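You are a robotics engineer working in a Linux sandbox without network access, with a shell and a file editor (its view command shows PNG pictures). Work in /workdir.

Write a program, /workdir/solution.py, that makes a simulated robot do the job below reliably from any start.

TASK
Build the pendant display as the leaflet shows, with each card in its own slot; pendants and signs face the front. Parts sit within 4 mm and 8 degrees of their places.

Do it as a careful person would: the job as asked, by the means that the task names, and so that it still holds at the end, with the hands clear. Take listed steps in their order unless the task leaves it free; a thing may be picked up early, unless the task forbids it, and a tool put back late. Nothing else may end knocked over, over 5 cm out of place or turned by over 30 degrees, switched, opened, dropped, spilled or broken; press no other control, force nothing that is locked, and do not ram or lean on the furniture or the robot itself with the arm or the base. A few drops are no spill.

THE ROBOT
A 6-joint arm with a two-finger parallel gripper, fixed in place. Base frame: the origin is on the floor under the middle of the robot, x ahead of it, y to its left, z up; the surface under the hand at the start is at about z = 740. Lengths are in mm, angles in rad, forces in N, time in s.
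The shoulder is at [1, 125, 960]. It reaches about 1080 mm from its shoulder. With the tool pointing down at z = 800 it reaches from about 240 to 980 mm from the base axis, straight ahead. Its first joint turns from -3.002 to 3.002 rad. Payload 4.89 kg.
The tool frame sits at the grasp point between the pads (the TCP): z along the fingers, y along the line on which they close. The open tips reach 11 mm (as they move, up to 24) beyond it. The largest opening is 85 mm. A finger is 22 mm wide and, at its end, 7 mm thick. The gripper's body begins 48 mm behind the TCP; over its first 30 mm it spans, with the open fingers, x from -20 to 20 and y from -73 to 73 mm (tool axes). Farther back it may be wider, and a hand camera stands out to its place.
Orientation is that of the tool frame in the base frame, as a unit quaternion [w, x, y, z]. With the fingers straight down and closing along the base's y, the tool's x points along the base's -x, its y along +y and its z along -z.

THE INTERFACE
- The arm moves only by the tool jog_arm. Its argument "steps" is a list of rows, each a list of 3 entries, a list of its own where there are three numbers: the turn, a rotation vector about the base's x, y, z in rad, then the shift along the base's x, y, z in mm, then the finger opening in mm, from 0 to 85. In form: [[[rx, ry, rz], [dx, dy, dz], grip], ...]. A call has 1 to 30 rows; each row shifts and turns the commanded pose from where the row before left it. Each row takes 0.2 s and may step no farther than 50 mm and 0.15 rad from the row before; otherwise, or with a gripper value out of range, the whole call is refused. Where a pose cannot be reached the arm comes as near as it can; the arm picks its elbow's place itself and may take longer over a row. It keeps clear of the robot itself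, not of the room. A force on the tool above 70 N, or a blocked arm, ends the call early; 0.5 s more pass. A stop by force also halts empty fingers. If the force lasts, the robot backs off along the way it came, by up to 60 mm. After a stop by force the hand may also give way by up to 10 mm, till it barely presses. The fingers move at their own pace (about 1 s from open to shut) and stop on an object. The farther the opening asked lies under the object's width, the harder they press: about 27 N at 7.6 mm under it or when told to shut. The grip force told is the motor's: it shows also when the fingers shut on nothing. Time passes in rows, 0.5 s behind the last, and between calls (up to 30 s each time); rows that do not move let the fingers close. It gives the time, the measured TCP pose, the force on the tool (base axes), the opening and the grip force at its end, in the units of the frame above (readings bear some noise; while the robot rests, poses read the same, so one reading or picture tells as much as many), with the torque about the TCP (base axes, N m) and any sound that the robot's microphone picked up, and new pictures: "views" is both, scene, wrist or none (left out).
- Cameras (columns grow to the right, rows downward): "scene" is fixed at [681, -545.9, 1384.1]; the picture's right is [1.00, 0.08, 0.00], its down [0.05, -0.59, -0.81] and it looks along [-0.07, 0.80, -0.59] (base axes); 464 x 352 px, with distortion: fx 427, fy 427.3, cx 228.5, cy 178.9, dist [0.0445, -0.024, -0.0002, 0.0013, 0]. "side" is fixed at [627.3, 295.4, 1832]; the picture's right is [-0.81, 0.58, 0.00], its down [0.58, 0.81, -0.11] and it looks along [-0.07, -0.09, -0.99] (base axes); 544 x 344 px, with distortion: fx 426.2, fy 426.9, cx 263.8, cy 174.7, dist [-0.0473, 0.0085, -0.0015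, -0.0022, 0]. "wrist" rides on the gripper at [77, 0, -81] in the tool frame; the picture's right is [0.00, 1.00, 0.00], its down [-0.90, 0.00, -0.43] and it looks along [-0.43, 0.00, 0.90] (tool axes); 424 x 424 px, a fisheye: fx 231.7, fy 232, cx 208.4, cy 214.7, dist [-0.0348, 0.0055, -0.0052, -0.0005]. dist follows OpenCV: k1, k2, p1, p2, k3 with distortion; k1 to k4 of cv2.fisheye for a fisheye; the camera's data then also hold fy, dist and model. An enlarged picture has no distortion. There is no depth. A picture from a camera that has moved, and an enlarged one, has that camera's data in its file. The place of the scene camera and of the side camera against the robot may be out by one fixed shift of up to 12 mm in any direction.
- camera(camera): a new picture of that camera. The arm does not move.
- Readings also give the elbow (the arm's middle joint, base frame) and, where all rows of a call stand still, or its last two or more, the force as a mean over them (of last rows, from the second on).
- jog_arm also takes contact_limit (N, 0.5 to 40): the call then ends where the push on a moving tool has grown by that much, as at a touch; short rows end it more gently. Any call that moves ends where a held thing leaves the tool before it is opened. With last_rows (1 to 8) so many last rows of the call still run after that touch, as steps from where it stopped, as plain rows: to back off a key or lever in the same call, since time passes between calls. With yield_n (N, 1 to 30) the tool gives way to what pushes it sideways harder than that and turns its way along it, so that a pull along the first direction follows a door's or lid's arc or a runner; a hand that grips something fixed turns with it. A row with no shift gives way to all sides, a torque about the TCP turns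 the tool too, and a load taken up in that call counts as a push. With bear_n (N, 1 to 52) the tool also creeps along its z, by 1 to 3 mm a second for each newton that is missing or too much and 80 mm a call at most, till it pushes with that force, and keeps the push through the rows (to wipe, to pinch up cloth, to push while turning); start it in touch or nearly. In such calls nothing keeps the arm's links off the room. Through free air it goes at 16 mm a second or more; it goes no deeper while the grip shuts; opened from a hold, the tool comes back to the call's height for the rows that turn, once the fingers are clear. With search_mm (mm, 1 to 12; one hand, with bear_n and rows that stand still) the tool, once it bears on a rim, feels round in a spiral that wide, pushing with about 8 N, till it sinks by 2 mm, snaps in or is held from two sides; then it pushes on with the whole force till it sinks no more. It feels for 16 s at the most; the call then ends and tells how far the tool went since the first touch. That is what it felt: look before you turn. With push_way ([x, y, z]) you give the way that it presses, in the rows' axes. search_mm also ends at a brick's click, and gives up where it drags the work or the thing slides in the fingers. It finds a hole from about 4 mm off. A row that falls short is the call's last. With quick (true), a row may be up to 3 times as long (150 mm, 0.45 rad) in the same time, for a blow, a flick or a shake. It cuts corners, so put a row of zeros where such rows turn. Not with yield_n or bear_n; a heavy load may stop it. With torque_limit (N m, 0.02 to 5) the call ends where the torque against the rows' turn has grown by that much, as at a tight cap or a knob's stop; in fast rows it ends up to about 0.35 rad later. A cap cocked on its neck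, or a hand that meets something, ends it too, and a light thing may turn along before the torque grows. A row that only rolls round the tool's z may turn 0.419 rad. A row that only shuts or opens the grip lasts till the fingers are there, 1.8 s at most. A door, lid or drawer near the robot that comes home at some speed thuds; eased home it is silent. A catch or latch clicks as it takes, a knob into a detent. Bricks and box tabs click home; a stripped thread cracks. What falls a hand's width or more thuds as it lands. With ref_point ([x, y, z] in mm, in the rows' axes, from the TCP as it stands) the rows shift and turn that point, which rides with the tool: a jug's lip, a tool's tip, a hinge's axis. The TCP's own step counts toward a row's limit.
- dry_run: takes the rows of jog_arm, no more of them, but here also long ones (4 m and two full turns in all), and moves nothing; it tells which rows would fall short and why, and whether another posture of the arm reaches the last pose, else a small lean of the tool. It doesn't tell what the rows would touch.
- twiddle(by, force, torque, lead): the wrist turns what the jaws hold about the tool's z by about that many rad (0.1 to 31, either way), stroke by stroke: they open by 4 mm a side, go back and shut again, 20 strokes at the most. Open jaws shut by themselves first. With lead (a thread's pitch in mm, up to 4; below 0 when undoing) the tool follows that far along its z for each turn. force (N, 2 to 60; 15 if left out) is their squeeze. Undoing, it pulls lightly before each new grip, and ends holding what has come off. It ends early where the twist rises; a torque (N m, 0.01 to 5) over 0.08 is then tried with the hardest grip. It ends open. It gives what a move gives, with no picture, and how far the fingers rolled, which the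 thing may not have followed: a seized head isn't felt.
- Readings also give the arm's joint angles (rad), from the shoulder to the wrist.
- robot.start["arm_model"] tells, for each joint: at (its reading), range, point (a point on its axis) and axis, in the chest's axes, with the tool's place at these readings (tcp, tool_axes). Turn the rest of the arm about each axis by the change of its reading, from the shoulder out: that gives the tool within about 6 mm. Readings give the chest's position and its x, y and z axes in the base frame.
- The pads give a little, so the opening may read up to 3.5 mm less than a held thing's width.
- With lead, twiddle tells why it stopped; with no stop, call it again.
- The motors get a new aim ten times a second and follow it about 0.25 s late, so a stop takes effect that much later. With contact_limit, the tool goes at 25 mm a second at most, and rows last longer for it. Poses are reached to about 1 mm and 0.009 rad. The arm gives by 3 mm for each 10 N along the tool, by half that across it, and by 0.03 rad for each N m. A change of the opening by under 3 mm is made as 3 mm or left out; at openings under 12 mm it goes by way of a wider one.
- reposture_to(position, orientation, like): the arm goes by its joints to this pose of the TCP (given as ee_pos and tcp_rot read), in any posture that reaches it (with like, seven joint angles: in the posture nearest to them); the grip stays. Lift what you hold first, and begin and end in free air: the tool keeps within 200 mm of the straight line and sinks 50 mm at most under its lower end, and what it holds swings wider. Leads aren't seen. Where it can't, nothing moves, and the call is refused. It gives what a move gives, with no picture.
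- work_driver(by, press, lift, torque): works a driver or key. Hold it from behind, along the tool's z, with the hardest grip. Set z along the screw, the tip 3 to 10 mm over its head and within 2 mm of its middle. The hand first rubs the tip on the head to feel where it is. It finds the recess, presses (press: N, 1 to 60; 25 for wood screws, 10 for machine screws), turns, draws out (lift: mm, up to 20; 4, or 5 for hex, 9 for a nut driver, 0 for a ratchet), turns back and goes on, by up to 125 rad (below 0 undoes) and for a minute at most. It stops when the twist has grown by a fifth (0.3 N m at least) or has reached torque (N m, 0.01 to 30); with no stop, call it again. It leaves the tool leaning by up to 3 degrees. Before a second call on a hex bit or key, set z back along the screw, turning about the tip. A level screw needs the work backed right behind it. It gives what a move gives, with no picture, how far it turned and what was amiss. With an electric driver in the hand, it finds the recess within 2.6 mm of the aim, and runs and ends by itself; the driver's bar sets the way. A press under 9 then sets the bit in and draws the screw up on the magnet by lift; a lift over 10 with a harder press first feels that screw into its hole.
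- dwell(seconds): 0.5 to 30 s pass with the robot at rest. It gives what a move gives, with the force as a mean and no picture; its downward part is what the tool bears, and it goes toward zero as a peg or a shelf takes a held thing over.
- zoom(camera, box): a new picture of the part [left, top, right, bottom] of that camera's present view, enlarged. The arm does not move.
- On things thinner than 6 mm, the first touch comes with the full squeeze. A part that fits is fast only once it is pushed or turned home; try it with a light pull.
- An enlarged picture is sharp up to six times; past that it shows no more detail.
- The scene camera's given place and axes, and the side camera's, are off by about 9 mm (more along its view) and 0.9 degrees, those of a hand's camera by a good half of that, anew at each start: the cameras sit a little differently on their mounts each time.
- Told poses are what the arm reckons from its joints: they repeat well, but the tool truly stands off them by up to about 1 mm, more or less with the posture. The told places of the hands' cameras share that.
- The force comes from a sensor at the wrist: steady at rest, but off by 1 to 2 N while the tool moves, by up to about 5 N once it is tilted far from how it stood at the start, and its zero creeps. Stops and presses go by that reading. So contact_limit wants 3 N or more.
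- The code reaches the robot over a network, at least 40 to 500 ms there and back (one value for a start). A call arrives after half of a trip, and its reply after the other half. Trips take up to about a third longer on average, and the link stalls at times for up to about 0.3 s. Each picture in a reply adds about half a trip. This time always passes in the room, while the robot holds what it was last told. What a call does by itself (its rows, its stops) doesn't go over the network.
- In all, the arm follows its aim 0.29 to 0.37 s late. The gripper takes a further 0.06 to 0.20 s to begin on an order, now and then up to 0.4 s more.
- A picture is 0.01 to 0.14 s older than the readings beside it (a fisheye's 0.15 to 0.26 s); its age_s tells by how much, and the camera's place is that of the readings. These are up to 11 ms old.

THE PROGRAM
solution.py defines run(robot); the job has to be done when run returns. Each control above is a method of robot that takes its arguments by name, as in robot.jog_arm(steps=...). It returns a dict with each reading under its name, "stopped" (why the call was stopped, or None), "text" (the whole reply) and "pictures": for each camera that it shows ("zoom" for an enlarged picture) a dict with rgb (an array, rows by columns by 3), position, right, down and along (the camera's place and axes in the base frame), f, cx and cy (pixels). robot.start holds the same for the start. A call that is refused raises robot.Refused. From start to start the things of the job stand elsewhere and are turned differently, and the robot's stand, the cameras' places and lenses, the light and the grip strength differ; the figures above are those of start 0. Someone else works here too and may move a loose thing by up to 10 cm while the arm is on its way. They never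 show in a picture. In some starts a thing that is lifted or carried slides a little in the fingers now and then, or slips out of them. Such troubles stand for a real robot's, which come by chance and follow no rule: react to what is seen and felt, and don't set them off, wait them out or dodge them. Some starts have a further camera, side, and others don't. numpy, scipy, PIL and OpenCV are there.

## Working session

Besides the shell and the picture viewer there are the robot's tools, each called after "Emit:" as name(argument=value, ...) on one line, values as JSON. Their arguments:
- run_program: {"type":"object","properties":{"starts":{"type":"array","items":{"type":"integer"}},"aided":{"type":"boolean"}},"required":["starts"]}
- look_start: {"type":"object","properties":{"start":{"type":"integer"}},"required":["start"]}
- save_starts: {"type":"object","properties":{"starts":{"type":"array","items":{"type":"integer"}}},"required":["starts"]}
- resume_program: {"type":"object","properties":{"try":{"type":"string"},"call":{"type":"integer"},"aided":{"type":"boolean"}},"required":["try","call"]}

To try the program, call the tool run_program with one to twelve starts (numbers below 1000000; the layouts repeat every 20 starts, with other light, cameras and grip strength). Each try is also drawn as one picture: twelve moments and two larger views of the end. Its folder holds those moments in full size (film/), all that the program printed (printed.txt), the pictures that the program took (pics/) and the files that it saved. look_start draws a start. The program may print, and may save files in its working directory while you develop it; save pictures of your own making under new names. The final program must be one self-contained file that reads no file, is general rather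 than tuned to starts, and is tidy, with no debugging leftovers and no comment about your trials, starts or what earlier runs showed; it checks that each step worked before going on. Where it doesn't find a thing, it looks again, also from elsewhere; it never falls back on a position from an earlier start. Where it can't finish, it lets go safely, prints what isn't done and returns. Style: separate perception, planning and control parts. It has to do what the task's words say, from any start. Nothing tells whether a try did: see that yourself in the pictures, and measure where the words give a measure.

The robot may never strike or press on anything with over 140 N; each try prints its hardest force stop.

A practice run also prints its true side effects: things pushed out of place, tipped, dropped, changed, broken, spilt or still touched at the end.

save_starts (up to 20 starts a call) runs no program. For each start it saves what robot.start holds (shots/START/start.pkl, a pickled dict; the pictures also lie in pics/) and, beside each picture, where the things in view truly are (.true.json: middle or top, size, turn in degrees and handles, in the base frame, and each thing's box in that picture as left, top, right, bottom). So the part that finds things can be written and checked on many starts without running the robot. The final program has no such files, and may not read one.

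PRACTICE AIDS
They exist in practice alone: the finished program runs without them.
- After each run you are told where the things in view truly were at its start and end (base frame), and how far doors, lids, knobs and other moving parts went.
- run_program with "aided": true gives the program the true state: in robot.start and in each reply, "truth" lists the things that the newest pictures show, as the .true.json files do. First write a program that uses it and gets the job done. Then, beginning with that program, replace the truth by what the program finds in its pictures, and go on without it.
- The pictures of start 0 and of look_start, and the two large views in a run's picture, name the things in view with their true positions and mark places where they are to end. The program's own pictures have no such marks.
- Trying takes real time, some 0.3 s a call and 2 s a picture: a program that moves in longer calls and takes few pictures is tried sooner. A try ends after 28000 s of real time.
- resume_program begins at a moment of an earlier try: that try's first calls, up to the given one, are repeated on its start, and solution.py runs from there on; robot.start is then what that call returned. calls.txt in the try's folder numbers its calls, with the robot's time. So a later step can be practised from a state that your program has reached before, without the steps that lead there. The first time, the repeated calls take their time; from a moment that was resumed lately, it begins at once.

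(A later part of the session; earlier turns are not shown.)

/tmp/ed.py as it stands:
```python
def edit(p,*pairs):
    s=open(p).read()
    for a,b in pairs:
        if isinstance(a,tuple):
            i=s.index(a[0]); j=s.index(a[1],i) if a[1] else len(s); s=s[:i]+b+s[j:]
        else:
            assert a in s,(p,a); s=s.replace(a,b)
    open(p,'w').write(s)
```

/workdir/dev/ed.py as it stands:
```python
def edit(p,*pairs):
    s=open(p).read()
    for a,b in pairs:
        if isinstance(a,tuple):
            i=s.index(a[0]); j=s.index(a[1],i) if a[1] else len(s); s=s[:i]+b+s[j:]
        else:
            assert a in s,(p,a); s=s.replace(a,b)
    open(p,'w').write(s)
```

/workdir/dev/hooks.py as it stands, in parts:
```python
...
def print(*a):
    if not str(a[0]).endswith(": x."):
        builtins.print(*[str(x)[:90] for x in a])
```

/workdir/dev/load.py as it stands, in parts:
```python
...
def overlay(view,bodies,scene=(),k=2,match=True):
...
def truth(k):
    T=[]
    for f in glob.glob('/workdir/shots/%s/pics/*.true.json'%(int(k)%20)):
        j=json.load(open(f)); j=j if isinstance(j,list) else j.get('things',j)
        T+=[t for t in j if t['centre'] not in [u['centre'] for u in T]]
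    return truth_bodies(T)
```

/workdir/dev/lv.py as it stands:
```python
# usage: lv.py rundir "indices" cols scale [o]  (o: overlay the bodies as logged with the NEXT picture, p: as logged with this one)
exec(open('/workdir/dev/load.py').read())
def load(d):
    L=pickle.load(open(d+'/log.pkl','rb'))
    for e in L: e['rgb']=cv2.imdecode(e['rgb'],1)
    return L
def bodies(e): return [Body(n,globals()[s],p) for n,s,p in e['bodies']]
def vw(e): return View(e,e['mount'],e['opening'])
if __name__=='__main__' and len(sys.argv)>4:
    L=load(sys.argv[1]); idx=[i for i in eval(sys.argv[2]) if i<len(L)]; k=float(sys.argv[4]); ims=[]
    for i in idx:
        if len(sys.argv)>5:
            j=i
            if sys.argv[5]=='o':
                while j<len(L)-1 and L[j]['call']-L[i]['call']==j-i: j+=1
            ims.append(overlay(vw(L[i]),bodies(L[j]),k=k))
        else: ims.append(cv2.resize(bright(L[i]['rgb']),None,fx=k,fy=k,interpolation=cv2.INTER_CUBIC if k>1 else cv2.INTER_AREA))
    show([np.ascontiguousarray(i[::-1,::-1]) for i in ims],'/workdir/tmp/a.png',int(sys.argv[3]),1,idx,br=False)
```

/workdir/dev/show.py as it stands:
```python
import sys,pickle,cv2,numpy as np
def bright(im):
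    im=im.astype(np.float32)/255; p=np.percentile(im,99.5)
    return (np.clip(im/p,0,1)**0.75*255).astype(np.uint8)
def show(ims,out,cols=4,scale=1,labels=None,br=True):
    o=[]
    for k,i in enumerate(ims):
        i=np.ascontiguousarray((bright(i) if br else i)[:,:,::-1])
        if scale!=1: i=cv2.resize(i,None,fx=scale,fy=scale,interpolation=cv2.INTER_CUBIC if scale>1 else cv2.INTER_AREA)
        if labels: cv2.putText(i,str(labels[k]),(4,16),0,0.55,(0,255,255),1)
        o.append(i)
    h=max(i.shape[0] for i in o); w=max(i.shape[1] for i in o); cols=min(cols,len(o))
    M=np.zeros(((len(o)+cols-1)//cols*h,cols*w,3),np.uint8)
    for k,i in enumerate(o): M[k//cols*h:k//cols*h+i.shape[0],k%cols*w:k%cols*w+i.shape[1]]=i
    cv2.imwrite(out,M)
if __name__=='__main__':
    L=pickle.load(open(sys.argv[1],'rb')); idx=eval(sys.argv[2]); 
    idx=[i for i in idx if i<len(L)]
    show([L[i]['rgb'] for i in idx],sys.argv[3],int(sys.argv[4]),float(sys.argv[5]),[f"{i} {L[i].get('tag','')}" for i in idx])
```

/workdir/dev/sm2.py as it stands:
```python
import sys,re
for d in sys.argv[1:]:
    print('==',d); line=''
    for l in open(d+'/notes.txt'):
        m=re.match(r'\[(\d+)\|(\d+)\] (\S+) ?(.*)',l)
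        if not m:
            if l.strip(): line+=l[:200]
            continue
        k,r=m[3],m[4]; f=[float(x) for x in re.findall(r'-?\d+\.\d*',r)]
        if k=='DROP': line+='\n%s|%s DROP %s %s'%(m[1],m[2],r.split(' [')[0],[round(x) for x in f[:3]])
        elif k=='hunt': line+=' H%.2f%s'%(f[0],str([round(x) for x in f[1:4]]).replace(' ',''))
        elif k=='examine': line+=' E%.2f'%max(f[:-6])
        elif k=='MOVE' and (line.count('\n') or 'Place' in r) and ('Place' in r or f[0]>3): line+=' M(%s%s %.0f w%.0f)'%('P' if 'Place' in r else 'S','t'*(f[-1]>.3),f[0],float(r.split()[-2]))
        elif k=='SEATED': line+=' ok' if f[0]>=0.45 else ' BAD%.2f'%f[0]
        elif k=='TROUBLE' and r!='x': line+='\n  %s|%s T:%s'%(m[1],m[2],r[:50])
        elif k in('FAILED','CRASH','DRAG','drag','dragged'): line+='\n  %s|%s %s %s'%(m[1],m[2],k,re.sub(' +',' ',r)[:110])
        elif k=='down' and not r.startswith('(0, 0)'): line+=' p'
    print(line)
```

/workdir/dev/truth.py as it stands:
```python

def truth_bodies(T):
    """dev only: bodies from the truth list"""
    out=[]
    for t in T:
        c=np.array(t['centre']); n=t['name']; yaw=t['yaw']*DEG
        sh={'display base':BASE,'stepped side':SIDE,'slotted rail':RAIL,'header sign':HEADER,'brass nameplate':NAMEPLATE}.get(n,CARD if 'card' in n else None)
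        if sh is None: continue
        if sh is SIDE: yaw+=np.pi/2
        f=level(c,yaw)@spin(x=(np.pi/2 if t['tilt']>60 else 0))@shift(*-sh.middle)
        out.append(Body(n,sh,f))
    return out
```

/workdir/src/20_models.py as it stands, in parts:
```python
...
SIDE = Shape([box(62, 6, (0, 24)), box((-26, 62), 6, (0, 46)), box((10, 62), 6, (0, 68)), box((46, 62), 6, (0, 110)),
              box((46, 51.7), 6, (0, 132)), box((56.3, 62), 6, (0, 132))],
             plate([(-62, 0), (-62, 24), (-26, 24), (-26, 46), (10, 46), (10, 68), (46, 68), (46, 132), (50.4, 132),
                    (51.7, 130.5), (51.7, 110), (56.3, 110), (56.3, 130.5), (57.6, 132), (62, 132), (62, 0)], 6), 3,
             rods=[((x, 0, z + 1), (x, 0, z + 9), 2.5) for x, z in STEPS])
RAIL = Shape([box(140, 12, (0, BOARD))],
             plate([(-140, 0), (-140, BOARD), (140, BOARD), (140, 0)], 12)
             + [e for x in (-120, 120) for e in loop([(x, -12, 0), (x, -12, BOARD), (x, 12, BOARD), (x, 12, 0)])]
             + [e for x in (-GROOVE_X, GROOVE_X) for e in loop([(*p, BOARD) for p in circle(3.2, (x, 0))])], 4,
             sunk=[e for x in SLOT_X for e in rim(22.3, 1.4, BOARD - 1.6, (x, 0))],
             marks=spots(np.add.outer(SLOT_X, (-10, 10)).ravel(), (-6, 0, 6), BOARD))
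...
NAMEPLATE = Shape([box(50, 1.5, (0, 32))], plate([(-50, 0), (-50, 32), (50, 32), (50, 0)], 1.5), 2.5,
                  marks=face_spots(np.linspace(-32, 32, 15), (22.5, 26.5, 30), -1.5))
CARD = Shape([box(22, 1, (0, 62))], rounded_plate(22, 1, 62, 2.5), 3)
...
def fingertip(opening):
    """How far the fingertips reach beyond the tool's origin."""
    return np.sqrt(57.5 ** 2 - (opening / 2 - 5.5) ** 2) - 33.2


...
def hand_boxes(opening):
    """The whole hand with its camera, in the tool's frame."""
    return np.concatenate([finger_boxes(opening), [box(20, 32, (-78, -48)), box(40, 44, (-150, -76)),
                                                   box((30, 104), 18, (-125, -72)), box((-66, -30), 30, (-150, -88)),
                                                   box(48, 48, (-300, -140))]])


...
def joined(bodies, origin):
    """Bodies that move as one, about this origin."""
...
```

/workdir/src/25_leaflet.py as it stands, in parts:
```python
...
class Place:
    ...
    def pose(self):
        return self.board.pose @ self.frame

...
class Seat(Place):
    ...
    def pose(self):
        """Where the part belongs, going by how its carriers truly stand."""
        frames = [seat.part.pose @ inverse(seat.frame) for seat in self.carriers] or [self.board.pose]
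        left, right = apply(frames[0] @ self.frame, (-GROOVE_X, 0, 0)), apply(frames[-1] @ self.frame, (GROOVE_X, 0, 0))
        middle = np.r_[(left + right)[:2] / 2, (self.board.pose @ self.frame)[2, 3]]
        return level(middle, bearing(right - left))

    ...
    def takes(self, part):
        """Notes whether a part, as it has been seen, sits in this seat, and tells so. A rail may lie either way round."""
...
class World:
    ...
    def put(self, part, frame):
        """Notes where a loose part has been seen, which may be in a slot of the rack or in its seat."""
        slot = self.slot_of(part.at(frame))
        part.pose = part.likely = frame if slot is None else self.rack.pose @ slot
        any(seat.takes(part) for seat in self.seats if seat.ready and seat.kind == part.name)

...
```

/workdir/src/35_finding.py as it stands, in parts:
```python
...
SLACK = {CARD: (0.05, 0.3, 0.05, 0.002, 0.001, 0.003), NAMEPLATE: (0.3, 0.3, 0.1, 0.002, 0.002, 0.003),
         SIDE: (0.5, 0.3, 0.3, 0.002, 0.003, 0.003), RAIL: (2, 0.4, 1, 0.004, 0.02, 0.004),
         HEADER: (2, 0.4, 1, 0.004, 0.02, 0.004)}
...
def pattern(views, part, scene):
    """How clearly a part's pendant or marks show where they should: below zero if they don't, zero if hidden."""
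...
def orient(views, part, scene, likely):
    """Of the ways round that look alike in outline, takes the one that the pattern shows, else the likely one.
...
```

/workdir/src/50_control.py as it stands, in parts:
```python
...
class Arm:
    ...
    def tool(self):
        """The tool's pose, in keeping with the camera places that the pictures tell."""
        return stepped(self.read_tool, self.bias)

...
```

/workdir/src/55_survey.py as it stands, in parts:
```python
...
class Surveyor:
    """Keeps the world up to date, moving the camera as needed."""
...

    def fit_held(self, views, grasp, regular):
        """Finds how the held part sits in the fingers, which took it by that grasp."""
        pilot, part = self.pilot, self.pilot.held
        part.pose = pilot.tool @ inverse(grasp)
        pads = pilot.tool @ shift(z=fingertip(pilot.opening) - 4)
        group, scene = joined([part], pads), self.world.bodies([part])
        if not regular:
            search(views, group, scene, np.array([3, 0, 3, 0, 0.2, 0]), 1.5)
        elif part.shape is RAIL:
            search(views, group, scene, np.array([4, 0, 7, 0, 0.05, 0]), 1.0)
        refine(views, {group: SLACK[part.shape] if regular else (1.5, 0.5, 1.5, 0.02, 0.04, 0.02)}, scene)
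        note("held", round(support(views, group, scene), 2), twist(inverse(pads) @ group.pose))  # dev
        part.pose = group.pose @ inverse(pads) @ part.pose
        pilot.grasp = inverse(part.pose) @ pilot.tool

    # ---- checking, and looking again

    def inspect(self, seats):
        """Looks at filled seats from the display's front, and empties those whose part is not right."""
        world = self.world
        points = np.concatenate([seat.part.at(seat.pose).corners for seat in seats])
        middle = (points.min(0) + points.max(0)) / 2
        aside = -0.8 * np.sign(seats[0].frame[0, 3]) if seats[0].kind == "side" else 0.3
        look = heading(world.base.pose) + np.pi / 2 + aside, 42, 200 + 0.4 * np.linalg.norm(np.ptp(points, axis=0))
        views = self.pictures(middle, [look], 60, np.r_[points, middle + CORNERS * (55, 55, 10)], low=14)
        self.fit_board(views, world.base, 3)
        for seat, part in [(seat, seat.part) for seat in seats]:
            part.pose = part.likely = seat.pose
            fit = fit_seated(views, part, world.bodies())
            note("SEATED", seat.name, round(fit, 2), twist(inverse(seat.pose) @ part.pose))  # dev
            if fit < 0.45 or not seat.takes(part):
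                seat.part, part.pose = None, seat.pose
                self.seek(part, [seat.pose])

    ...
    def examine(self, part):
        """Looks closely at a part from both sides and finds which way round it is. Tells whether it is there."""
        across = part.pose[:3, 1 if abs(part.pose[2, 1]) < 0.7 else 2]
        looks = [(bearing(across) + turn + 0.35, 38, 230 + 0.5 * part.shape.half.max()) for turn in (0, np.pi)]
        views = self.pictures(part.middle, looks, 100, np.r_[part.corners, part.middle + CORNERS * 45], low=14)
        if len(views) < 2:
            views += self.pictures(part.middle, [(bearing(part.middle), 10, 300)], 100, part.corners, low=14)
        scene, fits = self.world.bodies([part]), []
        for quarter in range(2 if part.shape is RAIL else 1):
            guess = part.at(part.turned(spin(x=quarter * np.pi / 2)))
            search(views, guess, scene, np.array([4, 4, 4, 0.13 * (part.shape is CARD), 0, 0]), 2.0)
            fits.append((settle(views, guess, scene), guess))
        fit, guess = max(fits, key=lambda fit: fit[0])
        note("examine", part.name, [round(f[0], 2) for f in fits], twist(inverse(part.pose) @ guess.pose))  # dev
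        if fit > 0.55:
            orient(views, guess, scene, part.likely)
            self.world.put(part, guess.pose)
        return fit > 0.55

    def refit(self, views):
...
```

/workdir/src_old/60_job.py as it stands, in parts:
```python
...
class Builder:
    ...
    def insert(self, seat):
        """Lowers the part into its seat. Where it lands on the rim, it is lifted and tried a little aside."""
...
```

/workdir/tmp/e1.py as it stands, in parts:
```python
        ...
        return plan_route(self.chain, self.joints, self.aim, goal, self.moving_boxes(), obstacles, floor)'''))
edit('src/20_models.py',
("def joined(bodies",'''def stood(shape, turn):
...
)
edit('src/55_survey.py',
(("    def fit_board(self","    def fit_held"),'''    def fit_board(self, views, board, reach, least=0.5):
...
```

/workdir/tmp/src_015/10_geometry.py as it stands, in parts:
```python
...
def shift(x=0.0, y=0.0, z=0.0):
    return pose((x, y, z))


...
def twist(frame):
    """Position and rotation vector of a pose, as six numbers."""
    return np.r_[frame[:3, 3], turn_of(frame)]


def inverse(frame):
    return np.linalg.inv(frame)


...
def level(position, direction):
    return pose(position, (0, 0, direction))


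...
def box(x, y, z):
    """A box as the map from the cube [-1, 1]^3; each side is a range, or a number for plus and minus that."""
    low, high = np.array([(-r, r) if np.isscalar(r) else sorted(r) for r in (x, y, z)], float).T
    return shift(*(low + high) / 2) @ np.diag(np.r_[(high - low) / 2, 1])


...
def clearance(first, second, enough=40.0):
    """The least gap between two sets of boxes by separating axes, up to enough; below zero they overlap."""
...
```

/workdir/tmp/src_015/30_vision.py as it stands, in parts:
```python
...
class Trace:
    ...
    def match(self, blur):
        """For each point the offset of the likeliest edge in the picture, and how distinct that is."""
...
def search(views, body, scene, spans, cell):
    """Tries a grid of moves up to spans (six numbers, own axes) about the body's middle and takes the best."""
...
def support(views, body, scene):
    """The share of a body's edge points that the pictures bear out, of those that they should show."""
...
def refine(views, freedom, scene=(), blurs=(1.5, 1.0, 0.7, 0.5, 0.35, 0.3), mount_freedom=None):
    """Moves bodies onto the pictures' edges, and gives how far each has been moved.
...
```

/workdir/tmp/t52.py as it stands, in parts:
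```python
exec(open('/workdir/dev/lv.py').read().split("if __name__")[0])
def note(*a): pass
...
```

View /workdir/tmp/a.png

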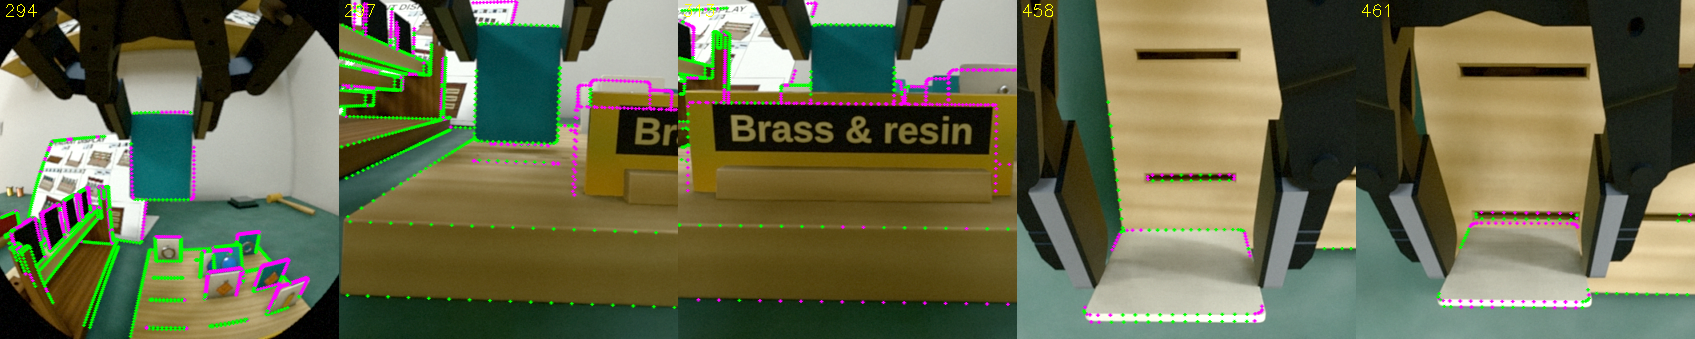

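```bash
cd /workdir; python3 - <<'EOF'
import sys; sys.path.insert(0,'/workdir/dev')
from ed import edit
edit('src/20_models.py',('box((30, 104), 18, (-125, -72))','box((30, 120), 22, (-125, -70))'))
edit('src/55_survey.py',
(('    def fit_held(self','    # ---- checking, and'),
'''    def fit_held(self, views, grasp, regular):
        """Finds how the held part sits in the fingers: as they took it by that grasp, unless it has clearly slid."""
        def fit(drop, spans, freedom):
            group = joined([part], pads)
            group.pose = pads @ shift(z=drop)
            search(views, group, scene, np.array(spans), 1.2)
            refine(views, {group: freedom}, scene)
            note("held", round(support(views, group, scene), 2), twist(inverse(pads) @ group.pose))  # dev
            return support(views, group, scene), group.pose

        pilot, part = self.pilot, self.pilot.held
        part.pose = pilot.tool @ inverse(grasp)
        pads, scene = pilot.tool @ shift(z=fingertip(pilot.opening) - 4), self.world.bodies([part])
        found, frame = fit(0, np.zeros(6), SLACK[part.shape] if regular else (1, 0.4, 1, 0.004, 0.008, 0.004))
        if found < 0.8:
            better, slid = fit(6, (4, 0, 13, 0, 0.1 if regular else 0.2, 0), (1.5, 0.4, 1.5, 0.004, 0.03, 0.004))
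            frame = slid if better > found + (0.02 if part.shape is RAIL else 0.16) else frame
        part.pose = frame @ inverse(pads) @ part.pose
        pilot.grasp = inverse(part.pose) @ pilot.tool

'''),
('''            if fit < 0.45 or not seat.takes(part):
''','''            if fit < 0.45 or part.shape is not SIDE and pattern(views, part, world.bodies()) < 0 or not seat.takes(part):
'''),
('''        if fit > 0.55:
            orient(views, guess, scene, part.likely)
            self.world.put(part, guess.pose)
        return fit > 0.55
''','''        found = fit > 0.55 and orient(views, guess, scene, part.likely)
        if found:
            self.world.put(part, guess.pose)
        return found
'''))
EOF
cat tmp/t52.py; cat > tmp/t62.py <<'EOF'
exec(open('/workdir/dev/lv.py').read().split("if __name__")[0])
import re,types
N=[]
def note(*a): N.append(a)
pat=sys.argv[1]
for d in sys.argv[2:]:
    L=load(d); line=''; on=False
    for l in open(d+'/notes.txt'):
        m=re.match(r'\[(\d+)\|(\d+)\] (\S+) ?(.*)',l)
        if not m: continue
        k,r=m[3],m[4]; f=[float(x) for x in re.findall(r'-?\d+\.\d*(?:e-?\d+)?',r)]
        if k=='MOVE':
            if line and 'W' in line or 'T' in line: print(line)
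            line=''; on=re.search(pat,r); taken=None
            if on:
                line='%s %s %s'%(d[-7:],m[2],r.split()[-2]); gt=pose(f[7:10],f[10:13]); reg=gt[2,2]<-0.9
        elif on and k=='held':
            i=int(m[2]); e=L[i]
            if e['held'] is None: continue
            V=[vw(e)]
            if e.get('model')=='fisheye' and L[i-1]['call']==e['call']-1: V=[vw(L[i-1])]+V
            if taken is None: taken=e['grasp']
            B=bodies(e); tool=V[0].tool
            held=min([x for x in B if x.name==e['held']],key=lambda b:np.linalg.norm(b.middle-tool[:3,3]))
            S=Surveyor.__new__(Surveyor); S.pilot=types.SimpleNamespace(held=held,tool=tool,opening=e['opening']); S.world=types.SimpleNamespace(bodies=lambda w:[b for b in B if b not in w])
            N.clear(); t=time.time(); S.fit_held(V,taken,reg)
            a=N[0]; line+=' %.2f'%a[1]
            if len(N)>1:
                b=N[1]; line+='/%.2f'%b[1]
                if b[1]>a[1]+0.1: line+='W(%.0f,%.0f,%.2f)'%(b[2][0],b[2][2],b[2][4])
        elif on and k=='down' and r.startswith('(0, 0)'): line+=' D%.1f'%f[6]
        elif on and k=='TROUBLE' and r!='x': line+=' T'
    if line and 'W' in line: print(line)
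EOF
python3 tmp/t62.py . runs/016* runs/015* runs/013* | cut -c1-250
```

```text
exec(open('/workdir/dev/lv.py').read().split("if __name__")[0])
def note(*a): pass
for d in sys.argv[2:]:
    L=load(d); i=0; taken=None; last=-9
    while i<len(L):
        e=L[i]
        if e['held'] is None or e['held'].split()[-1]!=sys.argv[1]: i+=1; taken=None; continue
        j=i+1
        if j<len(L) and L[j]['call']==e['call']+1: j+=1
        views=[vw(x) for x in L[i:j]]
        if taken is None: taken=e['grasp']; print()
        B=bodies(L[min(j,len(L)-1)]); tool=views[0].tool
        part=min((b for b in bodies(e) if b.name==e['held']),key=lambda b:np.linalg.norm(b.middle-tool[:3,3]))
        scene=[b for b in bodies(e) if not np.allclose(b.pose,part.pose)]
        part.pose=tool@inverse(taken); pads=tool@shift(z=fingertip(e['opening'])-4)
        g=joined([part],pads); refine(views,{g:SLACK[part.shape]},scene); s0=support(views,g,scene); t0=twist(inverse(pads)@g.pose)
        g=joined([part],pads); g.pose=g.pose@shift(z=9); search(views,g,scene,np.array([3,0,11,0,0.08,0]),1.0)
        refine(views,{g:(1,0.3,1,0.002,0.02,0.003)},scene); s1=support(views,g,scene)
        print(d[5:],i,round(s0,2),t0[[0,2,4]].round(2),'|',round(s1,2),twist(inverse(pads)@g.pose)[[0,2,4]].round(2),end=' ;; ' )
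        i=j
start15 36 12.0 0.44/0.81W(1,11,-0.09) 0.47/0.83W(1,11,-0.08) 0.46/0.84W(1,11,-0.09) D17.6 D17.4
start15 46 12.0 0.47/0.75W(-0,11,0.00) 0.56/0.82W(0,13,-0.02) 0.47/0.82W(-0,13,-0.01) 0.41/0.83W(-0,13,-0.00) D15.7 D15.9 T 0.46/0.70W(1,13,0.09) 0.50/0.83W(1,13,0.09) D16.4 D16.8 T T
start15 138 2 0.71/0.87W(-2,7,-0.20) 0.69/0.80W(-0,4,-0.19) D2.9
start15 170 2.0 T
start15 184 2 0.73/0.84W(-3,-1,0.01) 0.63/0.78W(-3,-2,0.01) 0.65/0.79W(-3,2,-0.04) D-2.0
start15 266 2.0 T
start15 284 44 T
start15 366 44 T
start15 372 44 0.94 T
start15 386 2.0 0.81 0.78/0.77 T
start15 450 2.0 T
start15 479 44 0.63/0.59 T
start15 518 2.0 0.59/0.75W(2,19,0.03) 0.80/0.82 D-0.2
start15 553 44 0.70/0.74 0.85 0.68/0.74 0.82 D16.8 D16.8 T T
start15 580 4.0 T
start15 620 32.0 0.20/0.81W(-4,-4,-0.03) 0.22/0.73W(-3,-7,-0.06) 0.24/0.62W(-4,-6,-0.08) 0.22/0.35W(-1,-6,-0.13) D-5.5
_start2 76 62 0.67/0.80W(-1,0,0.01) 0.82 D3.2
_start2 82 44 T 0.79/0.84 0.87 0.89 0.86 D14.6 D14.1
_start2 130 62 T
_start2 146 62 T
_start2 210 62 0.70/0.87W(-0,-0,0.01) 0.85 D4.8
_start2 275 62 T 0.80 0.67/0.67 D1.3
_start2 290 44 0.91 0.87 0.87 0.89 D17.2 D17.3 T 0.88 0.88 0.90 D17.6 D17.6 T T
_start2 306 44 0.93 0.78/0.81 0.80 0.73/0.75 D16.4 D16.5 T 0.89 0.81 0.69/0.69 0.64/0.67 D3.6
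_start2 321 2.0 T
_start2 383 44 0.68/0.89W(-3,3,0.02) 0.88 0.85 D-0.3
_start2 395 44 T
_start2 455 44 0.80/0.80 0.75/0.77 0.69/0.75 0.74/0.77 D12.7 D12.8 T T T
_start5 30 12.0 0.65/0.76W(1,16,0.01) 0.81 0.82 D0.5
_start5 81 44 T T T
_start5 97 44 T
_start5 141 44 T
_start5 146 44 T T T
_start5 166 44 T T T
_start5 232 2.0 0.67/0.67 0.67/0.76 0.57/0.75W(2,9,-0.01) D-1.0
_start5 277 44 0.75/0.63 0.73/0.72 0.73/0.60 0.70/0.48 D10.6 D10.5 T 0.65/0.82W(-3,-4,-0.10) 0.67/0.80W(-2,-6,-0.08) 0.68/0.64 0.72/0.65 D11.3 D11.8 T T
_start5 376 44 T
_start5 544 3.0 0.66/0.71 0.72/0.79 0.70/0.83W(-3,-2,0.02) 0.79/0.51 D-0.3
start15 111 -1.209 T
start15 136 0. T
start15 139 0. 0.66/0.57 0.58/0.80W(5,-1,0.02) D17.3 D17.7
start15 170 0. T
start15 173 0. T
start15 193 0. 0.62/0.54 0.77/0.81 0.71/0.79 0.61/0.77W(-2,9,-0.02) D20.6 D20.4
start15 226 0. T
start15 226 0. T
start15 226 0. T
start15 226 0. T
start15 226 0. T
start15 226 0. T
start15 226 0. T
start15 226 0. T
start15 226 0. T
_start2 122 0. T
_start2 134 0. T
_start2 168 0. T
_start2 181 0. T
_start2 227 -0. T
_start2 230 0. T
_start2 233 -0. T
_start2 236 0. T
_start2 240 -0. T
_start2 243 0. T
_start2 247 -0. T
_start2 250 0. T
_start2 254 -0. T
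_start2 257 0. T
_start2 269 -0. T
_start2 272 0. T
_start2 276 -0. T
_start2 279 0. T
_start2 279 0. T
_start2 279 0. T
_start2 279 0. T
_start2 279 0. T
_start2 279 0. T
_start2 279 0. T
start10 103 0. 0.62/0.77W(4,19,0.12) 0.88 D-0.2
start10 113 0. 0.76/0.90W(0,18,0.11) 0.77/0.76 D1.1
start10 172 0. 0.69/0.84W(-1,9,-0.08) 0.89 0.88 0.85 D2.5 D-2.8
start13 12 0. 0.84 T 0.84 T T
start13 34 0. 0.85 T 0.85 0.90 D0.7
start13 102 0. 0.83 0.51/0.62W(3,7,-0.03) D-0.1
start13 128 0. 0.69/0.80W(2,11,0.13) 0.52/0.45 D-0.1
start13 133 0. 0.79/0.91W(3,18,0.16) 0.91 D0.6
start13 138 0. 0.62/0.75W(4,15,0.21) 0.91 D11.3 D0.2
```

```bash
cd /workdir; python3 - <<'EOF'
import sys; sys.path.insert(0,'/workdir/dev')
from ed import edit
edit('src/55_survey.py',
(('        found, frame = fit(0, np.zeros(6)','        part.pose = frame @ inverse(pads)'),
'''        tight, loose = (1, 0.4, 1, 0.004, 0.008, 0.004), (1.5, 0.4, 1.5, 0.004, 0.03, 0.004)
        found, frame = fit(0, np.zeros(6), SLACK[part.shape]) if regular else fit(0, (3, 0, 3, 0, 0, 0), tight)
        if found < 0.8 and not (regular and part.shape in (CARD, NAMEPLATE)):
            better, slid = fit(6, (4, 0, 13, 0, 0.1 if regular else 0.2, 0), loose)
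            frame = slid if better > found + (0.02 if part.shape is RAIL else 0.2) else frame
'''))
EOF
cat runs/016*/notes.txt | grep TROUBLE | sed -E 's/^\[[0-9|]+\] TROUBLE //; s/(black|teal|white) (ring|round|bar|diamond) //' | sort | uniq -c | sort -rn;  python3 dev/sm2.py runs/016_start5 runs/016_start15 | grep -v FAILED | cut -c1-220
```

```text
     42 x
     10 the tray is not where it was
      9 the card does not go into its place
      7 the part slipped out of the fingers
      6 the card is not where it was
      3 there is no free way for the arm
      3 the side does not go into its place
      3 the card is not between the fingers
      1 the rack is not where it was
== runs/016_start5
 ok E0.31 H1.44[557,-1,818] E0.72 ok ok ok ok ok
198|71 DROP black ring card [776, 11, 833] H1.78[810,-4,783] E0.83 M(P 11 w44)
  231|84 T:the tray is not where it was
  239|87 T:the tray is not where it was
  241|87 T:the tray is not where it was E0.88 M(P 11 w44) E0.85 M(P 2 w44)
  282|98 T:the black ring card is not where it was E0.13 H2.28[368,287,760] E0.84 M(P 2 w44) E0.91 M(P 21 w44) E0.82 p ok
394|131 DROP black diamond card [747, -108, 901] H2.22[768,-93,770] E0.70 M(P 13 w44)
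  416|142 T:the black diamond card is not where it was E0.63 M(P 4 w44)
  439|149 T:the tray is not where it was
  446|152 T:the tray is not where it was
  448|152 T:the tray is not where it was E0.65 M(P 6 w44) E0.91
  486|162 DRAG black diamond card -10.643125882086728 [372.837 344.717 784.477 2.896 1.218 -0. ] [-20.982 -21.442 0. ]
  492|162 drag [-0.6 -1.4 2.2] [ 1.352 -1.688 -1.249 -0.001 0. -0.006]
  493|162 dragged [-0.3 0.7 2.9] [-28.62 -2.72 -1.149 0. 0.003 -0.006] E0.89
  500|164 DRAG black diamond card -10.599285058286835 [355.249 327.923 784.316 2.215 2.228 -0. ] [ 0.165 -30. 0. ]
  505|164 drag [ 0.2 -1. 1.8] [-0.844 0.571 -1.108 -0.001 -0.001 -0.002]
  506|164 dragged [-0.1 0.7 2.8] [-31.047 1.005 -1.108 0.001 0.002 -0.002] E0.84 M(P 6 w44)
  525|169 T:the tray is not where it was
  533|172 T:the tray is not where it was
  535|172 T:the tray is not where it was E0.81 M(P 22 w44) E0.82 ok
603|190 DROP black round card [830, -50, 914] H2.09[873,-117,762] E0.80 M(P 3 w44) E0.92 M(P 22 w44) E0.75 p p p ok
713|222 DROP black bar card [774, 14, 915] H1.68[775,16,775] E0.83 ok
765|240 DROP teal bar card [634, -9, 830] H1.80[653,-53,760] E0.87 M(P 20 w44) E0.85 ok
848|267 DROP teal ring card [822, -16, 887] H2.13[841,-34,782] E0.91 M(P 7 w44) p p p p p p p p p p p p p p p
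  920|283 T:the teal ring card does not go into its place p p p p p p p p p p p p p p p
  968|289 T:the teal ring card does not go into its place
  970|289 T:the teal ring card does not go into its place E0.31 H1.60[853,-22,760] E0.84 M(P 2 w44) E0.78 M(P 19 w44) p p p p p p p p E0.89 ok
1103|324 DROP teal diamond card [834, -119, 885] H1.82[838,-126,775] E0.90 p ok
1156|341 DROP teal round card [723, 2, 888] H1.74[709,-37,762] E0.80 M(P 19 w44) E0.89 ok
1232|366 DROP white round card [819, -36, 796] H2.07[809,-57,770] E0.79 M(P 13 w44)
  1257|378 T:the white round card is not where it was E0.79 M(P 14 w44) p E0.84 ok
1328|397 DROP white bar card [769, -115, 872] H2.64[789,-117,759] E0.82 M(P 20 w44) E0.81 ok
1405|421 DROP white ring card [743, 87, 872] H3.15[709,69,743] E0.68 M(P 19 w44) p p p p E0.83 ok
1490|445 DROP white diamond card [736, 27, 870] H2.66[760,31,759] E0.80 M(P 20 w44) E0.79 ok
1570|471 DROP header [446, 267, 902] H1.60[447,275,773] E0.90 M(P 20 w4) E0.83 M(P 21 w4) E0.82 ok
1691|517 DROP nameplate [708, -88, 793] H2.32[713,-83,759] E0.72 M(P 20 w32) E0.42 H1.95[406,245,794] E0.76 M(P 20 w3) E0.62 BAD0.33 E0.60
  1813|560 DRAG nameplate -15.222497207982265 [657.438 116.426 808.112 0.153 3.138 -0. ] [54.74 -5.345 0. ]
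  1818|560 drag [ 0.3 -3.7 1.8] [-2.974 -0.353 -1.073 0.004 0.012 -0.005]
  1819|560 dragged [ 0.4 -3.7 -0.8] [-58.268 -0.681 0.827 0.004 0.012 -0.005] E0.23 H1.78[658,116,769] E0.82
  1844|572 DRAG nameplate -15.283056481710034 [659.977 116.648 809.208 -1.047 2.962 0. ] [62.213 50.295 0. ]
  1849|572 drag [-1.3 -3.1 1.3] [-2.15 -1.087 0.062 0. 0.007 0.006]
  1850|572 dragged [-0.1 -3.3 -1.5] [-83.101 -0.049 1.262 0. 0.007 0.006] E0.23 H1.82[658,116,769] E0.87
  1875|584 DRAG nameplate -10.929141198139888 [660.088 117.004 809.292 0.167 3.137 -0. ] [54.69 -5.828 0. ]
  1880|584 drag [-1. -2.9 1.5] [-3.312 1.024 0.425 0.002 0.014 0.003]
  1881|584 dragged [ 0.6 -2.9 -0.8] [-58.762 1.602 1.925 0.002 0.014 0.003] E0.24 H1.79[658,116,769] E0.84 M(S 7 w3) ok ok ok ok ok ok ok ok ok ok ok ok ok ok ok
== runs/016_start15
 E0.86 ok E0.36 H1.64[545,269,818] E0.80 p p p p p p p p ok p p p p p p p p p p p p p p p
  178|57 T:the side does not go into its place p p p p p p p p p p p p p p p
  223|63 T:the side does not go into its place
  225|63 T:the side does not go into its place E0.29 H1.72[503,400,817] E0.79 ok ok ok M(Pt 18 w18) E0.87 ok
389|128 DROP black ring card [896, 34, 901] H1.49[886,46,777] E0.72 M(Pt 23 w2) E0.89
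  431|144 DRAG black ring card -10.412149822864276 [404.908 385.881 784.331 3.14 0.093 -0. ] [-29.948 -1.771 0. ]
  437|144 drag [-0.9 -0.2 3.5] [ 0.832 2.209 -1.382 -0.006 0.002 -0. ]
  438|144 dragged [ 1.2 -0.3 3. ] [-28.142 2.599 -1.082 -0.008 0.003 -0. ] E0.93
  444|146 DRAG black ring card -10.324702497730474 [378.909 383.743 784.135 -2.939 1.111 0. ] [-22.502 19.841 0. ]
  450|146 drag [-1.4 -0.4 3.4] [ 1.399 -0.415 -1.266 0.001 0.001 0.002]
  451|146 dragged [ 0.1 -1.5 3.1] [-27.756 -0.972 -1.566 -0.001 0.001 0.002] E0.91
  457|148 DRAG black ring card -10.363736597285413 [359.852 401.803 784.087 2.861 1.299 -0. ] [-19.747 -22.585 0. ]
  462|148 drag [-1.5 -0.5 2.9] [ 0.328 1.329 -1.423 -0.004 -0.001 -0.004]
  463|148 dragged [-0.1 0.7 3.4] [-29.522 1.524 -1.423 -0.005 0.001 -0.002] E0.93
480|152 DROP black diamond card [688, 111, 856] H1.69[738,33,787] E0.74 M(P 11 w2) p p E0.88
  541|172 T:the part slipped out of the fingers H1.00[736,33,765] E0.50 H1.49[735,39,767] E0.81 M(Pt 35 w2) E0.90
  592|191 DRAG black diamond card -10.517729539969505 [429.641 363.266 785.724 -2.468 1.944 0. ] [-7.019 29.167 0. ]
  598|191 drag [-0.2 0.9 2.3] [1.065 0.934 0.538 0.004 0.001 0.001]
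  599|191 dragged [-0.3 -2.2 2.5] [-29.227 1.153 0.638 0.002 0.005 0.001] E0.91
  605|193 DRAG black diamond card -10.154662691253172 [422.678 391.249 785.405 2.738 1.54 -0. ] [-15.58 -25.637 0. ]
  610|193 drag [-0.3 0.2 2.6] [-1.606 0.506 0.03 -0.004 0.002 -0. ]
  611|193 dragged [-0.5 0.6 2.9] [-31.979 0.592 -0.37 0. -0.001 -0.003] E0.90
  618|195 DRAG black diamond card -10.203479732066342 [407.373 365.816 785.51 1.953 2.461 -0. ] [ 6.808 -29.217 0. ]
  623|195 drag [-0.7 -0.8 2.6] [-0.57 -0.536 -0.097 0.001 -0.001 -0.007]
  624|195 dragged [-1.3 1.1 3.1] [-30.574 -0.442 0.003 -0. 0. -0.007] E0.88 M(P 20 w4)
644|201 DROP header [576, 387, 948] H1.90[407,379,763] E0.73 M(P 19 w58) p p p p p E0.47 H1.69[511,463,886] E0.89
732|229 DROP black round card [711, 143, 855] H0.98[768,89,784] E0.44 H1.14[772,86,784] E0.81 p ok
791|248 DROP black bar card [778, 80, 914] H1.11[833,30,781] E0.62 M(P 22 w2) p p E0.89
  854|268 T:the part slipped out of the fingers H2.59[822,-76,759] E0.76 M(P 5 w62) E0.88 M(P 21 w44)
  908|286 T:the black bar card is not between the fingers E0.10 H2.93[408,519,760] E0.85 M(P 21 w44) E0.84 ok
1001|316 DROP teal bar card [560, 233, 833] H0.59[545,212,806] E0.28 H1.55[514,138,754] E0.81 M(P 13 w44) E0.90 ok
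1084|344 DROP teal ring card [903, -16, 871] H1.70[893,-40,759] E0.90 M(P 6 w44) E0.85 M(P 3 w44) E0.86 M(P 19 w44)
  1162|368 T:the teal ring card is not where it was E0.92 M(P 20 w44)
  1190|376 T:the part slipped out of the fingers H1.52[789,-74,775] E0.87
  1225|390 T:the part slipped out of the fingers H1.38[607,190,834] E0.81 ok
1275|408 DROP teal diamond card [857, -71, 886] H1.75[886,-101,778] E0.75 M(P 16 w2) E0.88 ok
1349|432 DROP teal round card [694, 114, 893] H0.57[690,90,796] E0.30 H1.71[638,10,751] E0.87 M(P 15 w44) E0.90
  1405|452 T:the part slipped out of the fingers H1.69[733,-26,775] E0.90 p ok
1459|469 DROP white round card [817, 26, 886] H2.36[861,-37,761] E0.87 M(P 4 w44)
  1491|482 T:the part slipped out of the fingers H2.98[400,503,762] E0.93 M(P 19 w44) E0.76 p p p p p p p p ok
1590|508 DROP white bar card [832, -121, 857] H1.93[840,-125,775] E0.73 ok
1640|525 DROP white ring card [835, 87, 900] H1.79[845,86,775] E0.83 ok
1690|543 DROP white diamond card [671, 88, 873] H2.81[667,32,764] E0.94 M(P 18 w44) p p p p p p p p p p p p p p p
  1762|559 T:the white diamond card does not go into its place
  1764|559 T:the part slipped out of the fingers H2.56[799,-45,760] E0.89 M(P 20 w44) E0.77 p ok
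  1830|580 T:there is no free way for the arm E0.47 H0.92[457,392,789] E0.24 E0.26 H0.74[483,369,782] E0.27 E0.28 H1.03[488,349,788] E0.46 E0.21
1907|608 DROP nameplate [577, 115, 793] H2.25[570,72,741] E0.90
  1927|618 DRAG nameplate -17.25 [570.171 72.296 767.33 3.125 0.323 -0. ] [-53.838 -11.246 0. ]
  1933|618 drag [-1.1 -1.3 2. ] [ 0.27 -1.863 0.679 -0.001 -0.001 -0.004]
  1934|618 dragged [0.3 0.8 2.6] [-54.879 -1.94 0.779 0.001 0.001 -0.004] E0.83 M(P 22 w32) E0.12 H2.26[532,412,760] E0.73
  1988|638 DRAG nameplate -10.677066032080978 [535.506 410.034 784.963 -3.126 0.314 0. ] [-29.401 5.963 0. ]
  1993|638 drag [-0.8 -0.2 2.3] [ 1.789 -1.673 -0.114 -0.003 0.003 -0.001]
  1994|638 dragged [ 0.4 -0.9 2.5] [-27.783 -0.573 -0.314 -0.005 0.003 -0.001] E0.78
  2002|640 DRAG nameplate -10.777391070312412 [508.7 415.002 785.148 1.482 2.77 -0. ] [-24.958 -16.647 0. ]
  2007|640 drag [-0.8 0.3 2.4] [ 0.887 0.424 0.236 -0.005 0.003 -0.005]
  2008|640 dragged [0.4 0.6 3.8] [ 1.559 -29.058 0.136 -0.003 0.002 -0.005] E0.81
```

```bash
cd /workdir; python3 - <<'EOF'
exec(open('/workdir/dev/lv.py').read().split("if __name__")[0])
ims=[]
for d,idx in (('016_start5',[97,98,142,378]),('016_start15',[368,285,286]),('016_start2',[323,396,132])):
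    L=load('runs/'+d)
    for i in idx:
        ims.append(overlay(vw(L[i]),bodies(L[i]),k=0.85))
show([np.ascontiguousarray(i[::-1,::-1]) for i in ims],'/workdir/tmp/a.png',5,1,list(range(10)),br=False)
EOF
grep -n "\[28[0-4]|9[6-9]\]\|\[27[89]|" runs/016_start5/notes.txt | cut -c1-200
```

```text
171:[278|97] examine black ring card [(0.85)] [-1.27  -2.306 -2.54  -0.009 -0.001 -0.004]
172:[278|97] orient 0.0 0.01 [0. 1. 0.]
173:[278|97] orient -0.075 -0.03 [-0. -1.  0.]
174:[278|97] orient 0.0 -0.01 [-0.  1. -0.]
175:[278|97] orient -0.107 0.03 [ 0. -1. -0.]
176:[278|97] MOVE black ring card black ring card 2.4 Place [ 21.92  -21.92   19.      0.729  -1.76   -1.76 ] [ 0.    21.682 34.     1.209 -1.209  1.209] 44 0.0
177:[282|98] TROUBLE the black ring card is not where it was
```

View /workdir/tmp/a.png

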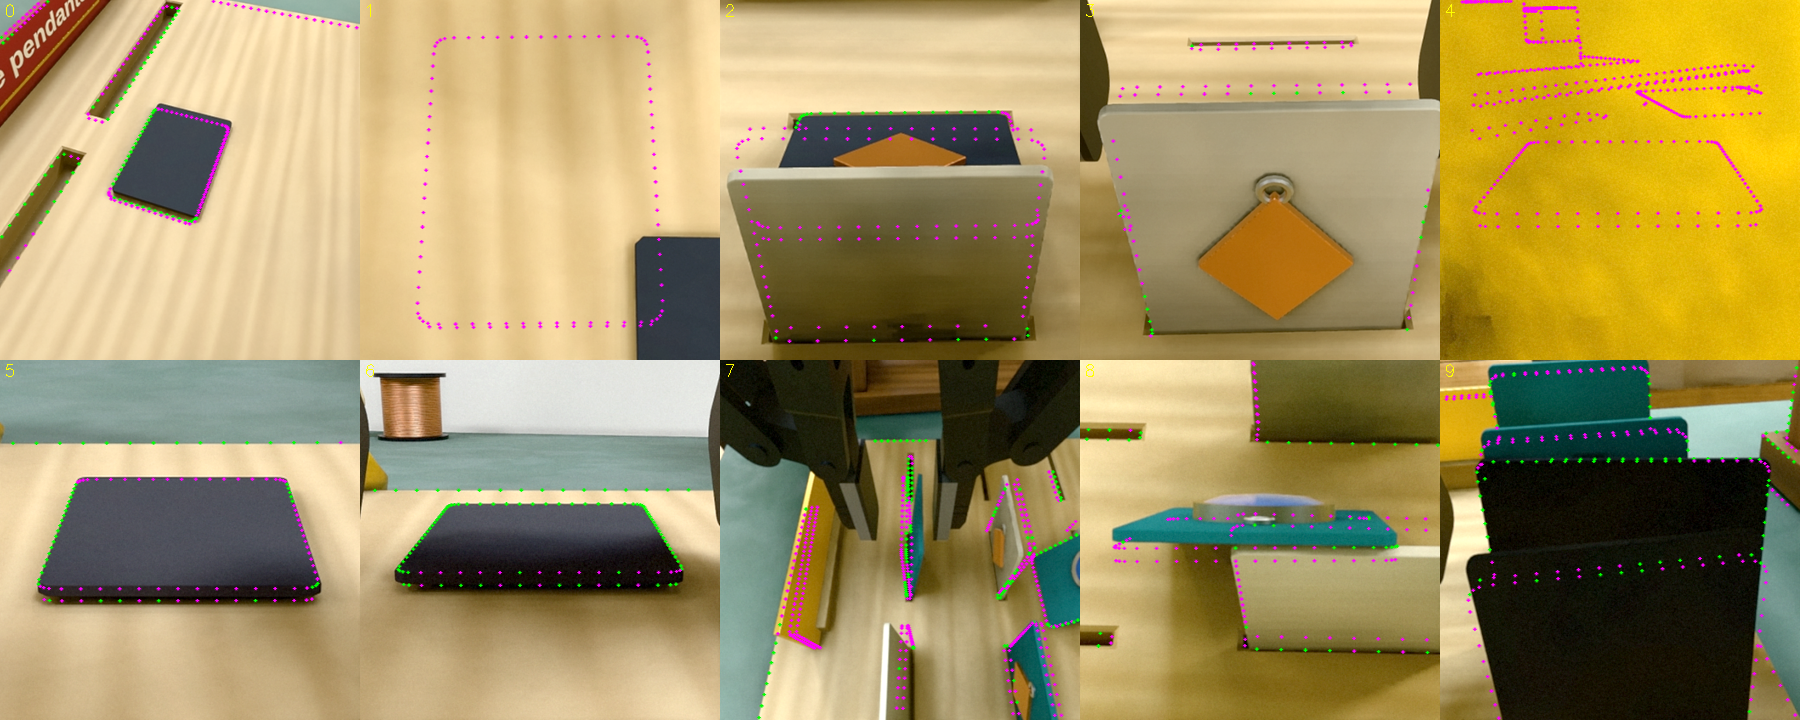

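```bash
cd /workdir; cat > tmp/t63.py <<'EOF'
exec(open('/workdir/dev/load.py').read())
seen=collections.Counter()
for k in range(20):
    T=[]
    for f in glob.glob('/workdir/shots/%s/pics/*.true.json'%k):
        j=json.load(open(f)); j=j if isinstance(j,list) else j.get('things',j)
        T+=[t for t in j if t['centre'] not in [u['centre'] for u in T]]
    if k==0: print([t for t in T if 'card' not in t.get('name','')][:3])
    B=[b for b in truth(k) if b.name in('base','tray','rack')]
    out=[]
    for t in T:
        n=t.get('name') or t.get('what')
        if any(w in n for w in('card','rail','side','base','tray','rack','header','nameplate','leaflet','slot')): continue
        c=np.array(t['centre']); s=np.array(t['size'])
        d=min(clearance(b.boxes,(level(c,np.radians(t.get('yaw',t.get('turn',0))))@box(s[0]/2,s[1]/2,200))[None],300) for b in B)
        out.append('%s h%d d%d'%(n[:14],c[2]+s[2]/2-740,d))
    print(k,'; '.join(out))
EOF
python3 tmp/t63.py
```

```text
[{'name': 'display base', 'centre': [645.0, 206.0, 749.0], 'size': [290.0, 170.0, 18.0], 'yaw': -129.0, 'tilt': 0, 'foot_top_z': [740.0, 758.0], 'box': [61, 193, 235, 332]}, {'name': 'stepped side', 'centre': [393.0, 362.0, 810.0], 'size': [12.0, 124.0, 132.0], 'yaw': -45.0, 'tilt': 0, 'foot_top_z': [744.0, 876.0], 'box': [200, 93, 304, 197]}, {'name': 'stepped side', 'centre': [501.0, 470.0, 810.0], 'size': [12.0, 124.0, 132.0], 'yaw': -45.0, 'tilt': 0, 'foot_top_z': [744.0, 876.0], 'box': [276, 180, 362, 288]}]
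0 
1 
2 
3 
4 
5 
6 
7 
8 
9 
10 
11 
12 
13 
14 
15 
16 
17 
18 
19 
```

```bash
cd /workdir; python3 - <<'EOF'
import cv2,glob,numpy as np
ims=[cv2.imread(sorted(glob.glob('shots/%d/pics/*scene.png'%k))[0]) for k in (15,2,5,8,11,14,16,18,19,3,6,9)]
ims=[cv2.resize(i,(464,352)) for i in ims]
cv2.imwrite('tmp/a.png',np.vstack([np.hstack(ims[i:i+4]) for i in range(0,12,4)]))
EOF
python3 dev/lv.py runs/016_start15 "[0,1,2,367,368,369]" 6 0.75; cp tmp/a.png tmp/b.png; python3 - <<'EOF'
import cv2,glob,numpy as np
ims=[cv2.imread(sorted(glob.glob('/workdir/shots/%d/pics/*scene.png'%k))[0]) for k in (15,2,5,8,11,14,16,18)]
ims=[cv2.resize(i,(464,352)) for i in ims]
a=np.vstack([np.hstack(ims[i:i+4]) for i in range(0,8,4)]); b=cv2.imread('/workdir/tmp/b.png'); b=cv2.resize(b,(a.shape[1],int(b.shape[0]*a.shape[1]/b.shape[1])))
cv2.imwrite('/workdir/tmp/a.png',np.vstack([a,b]))
EOF
```

```text
(no output)
```

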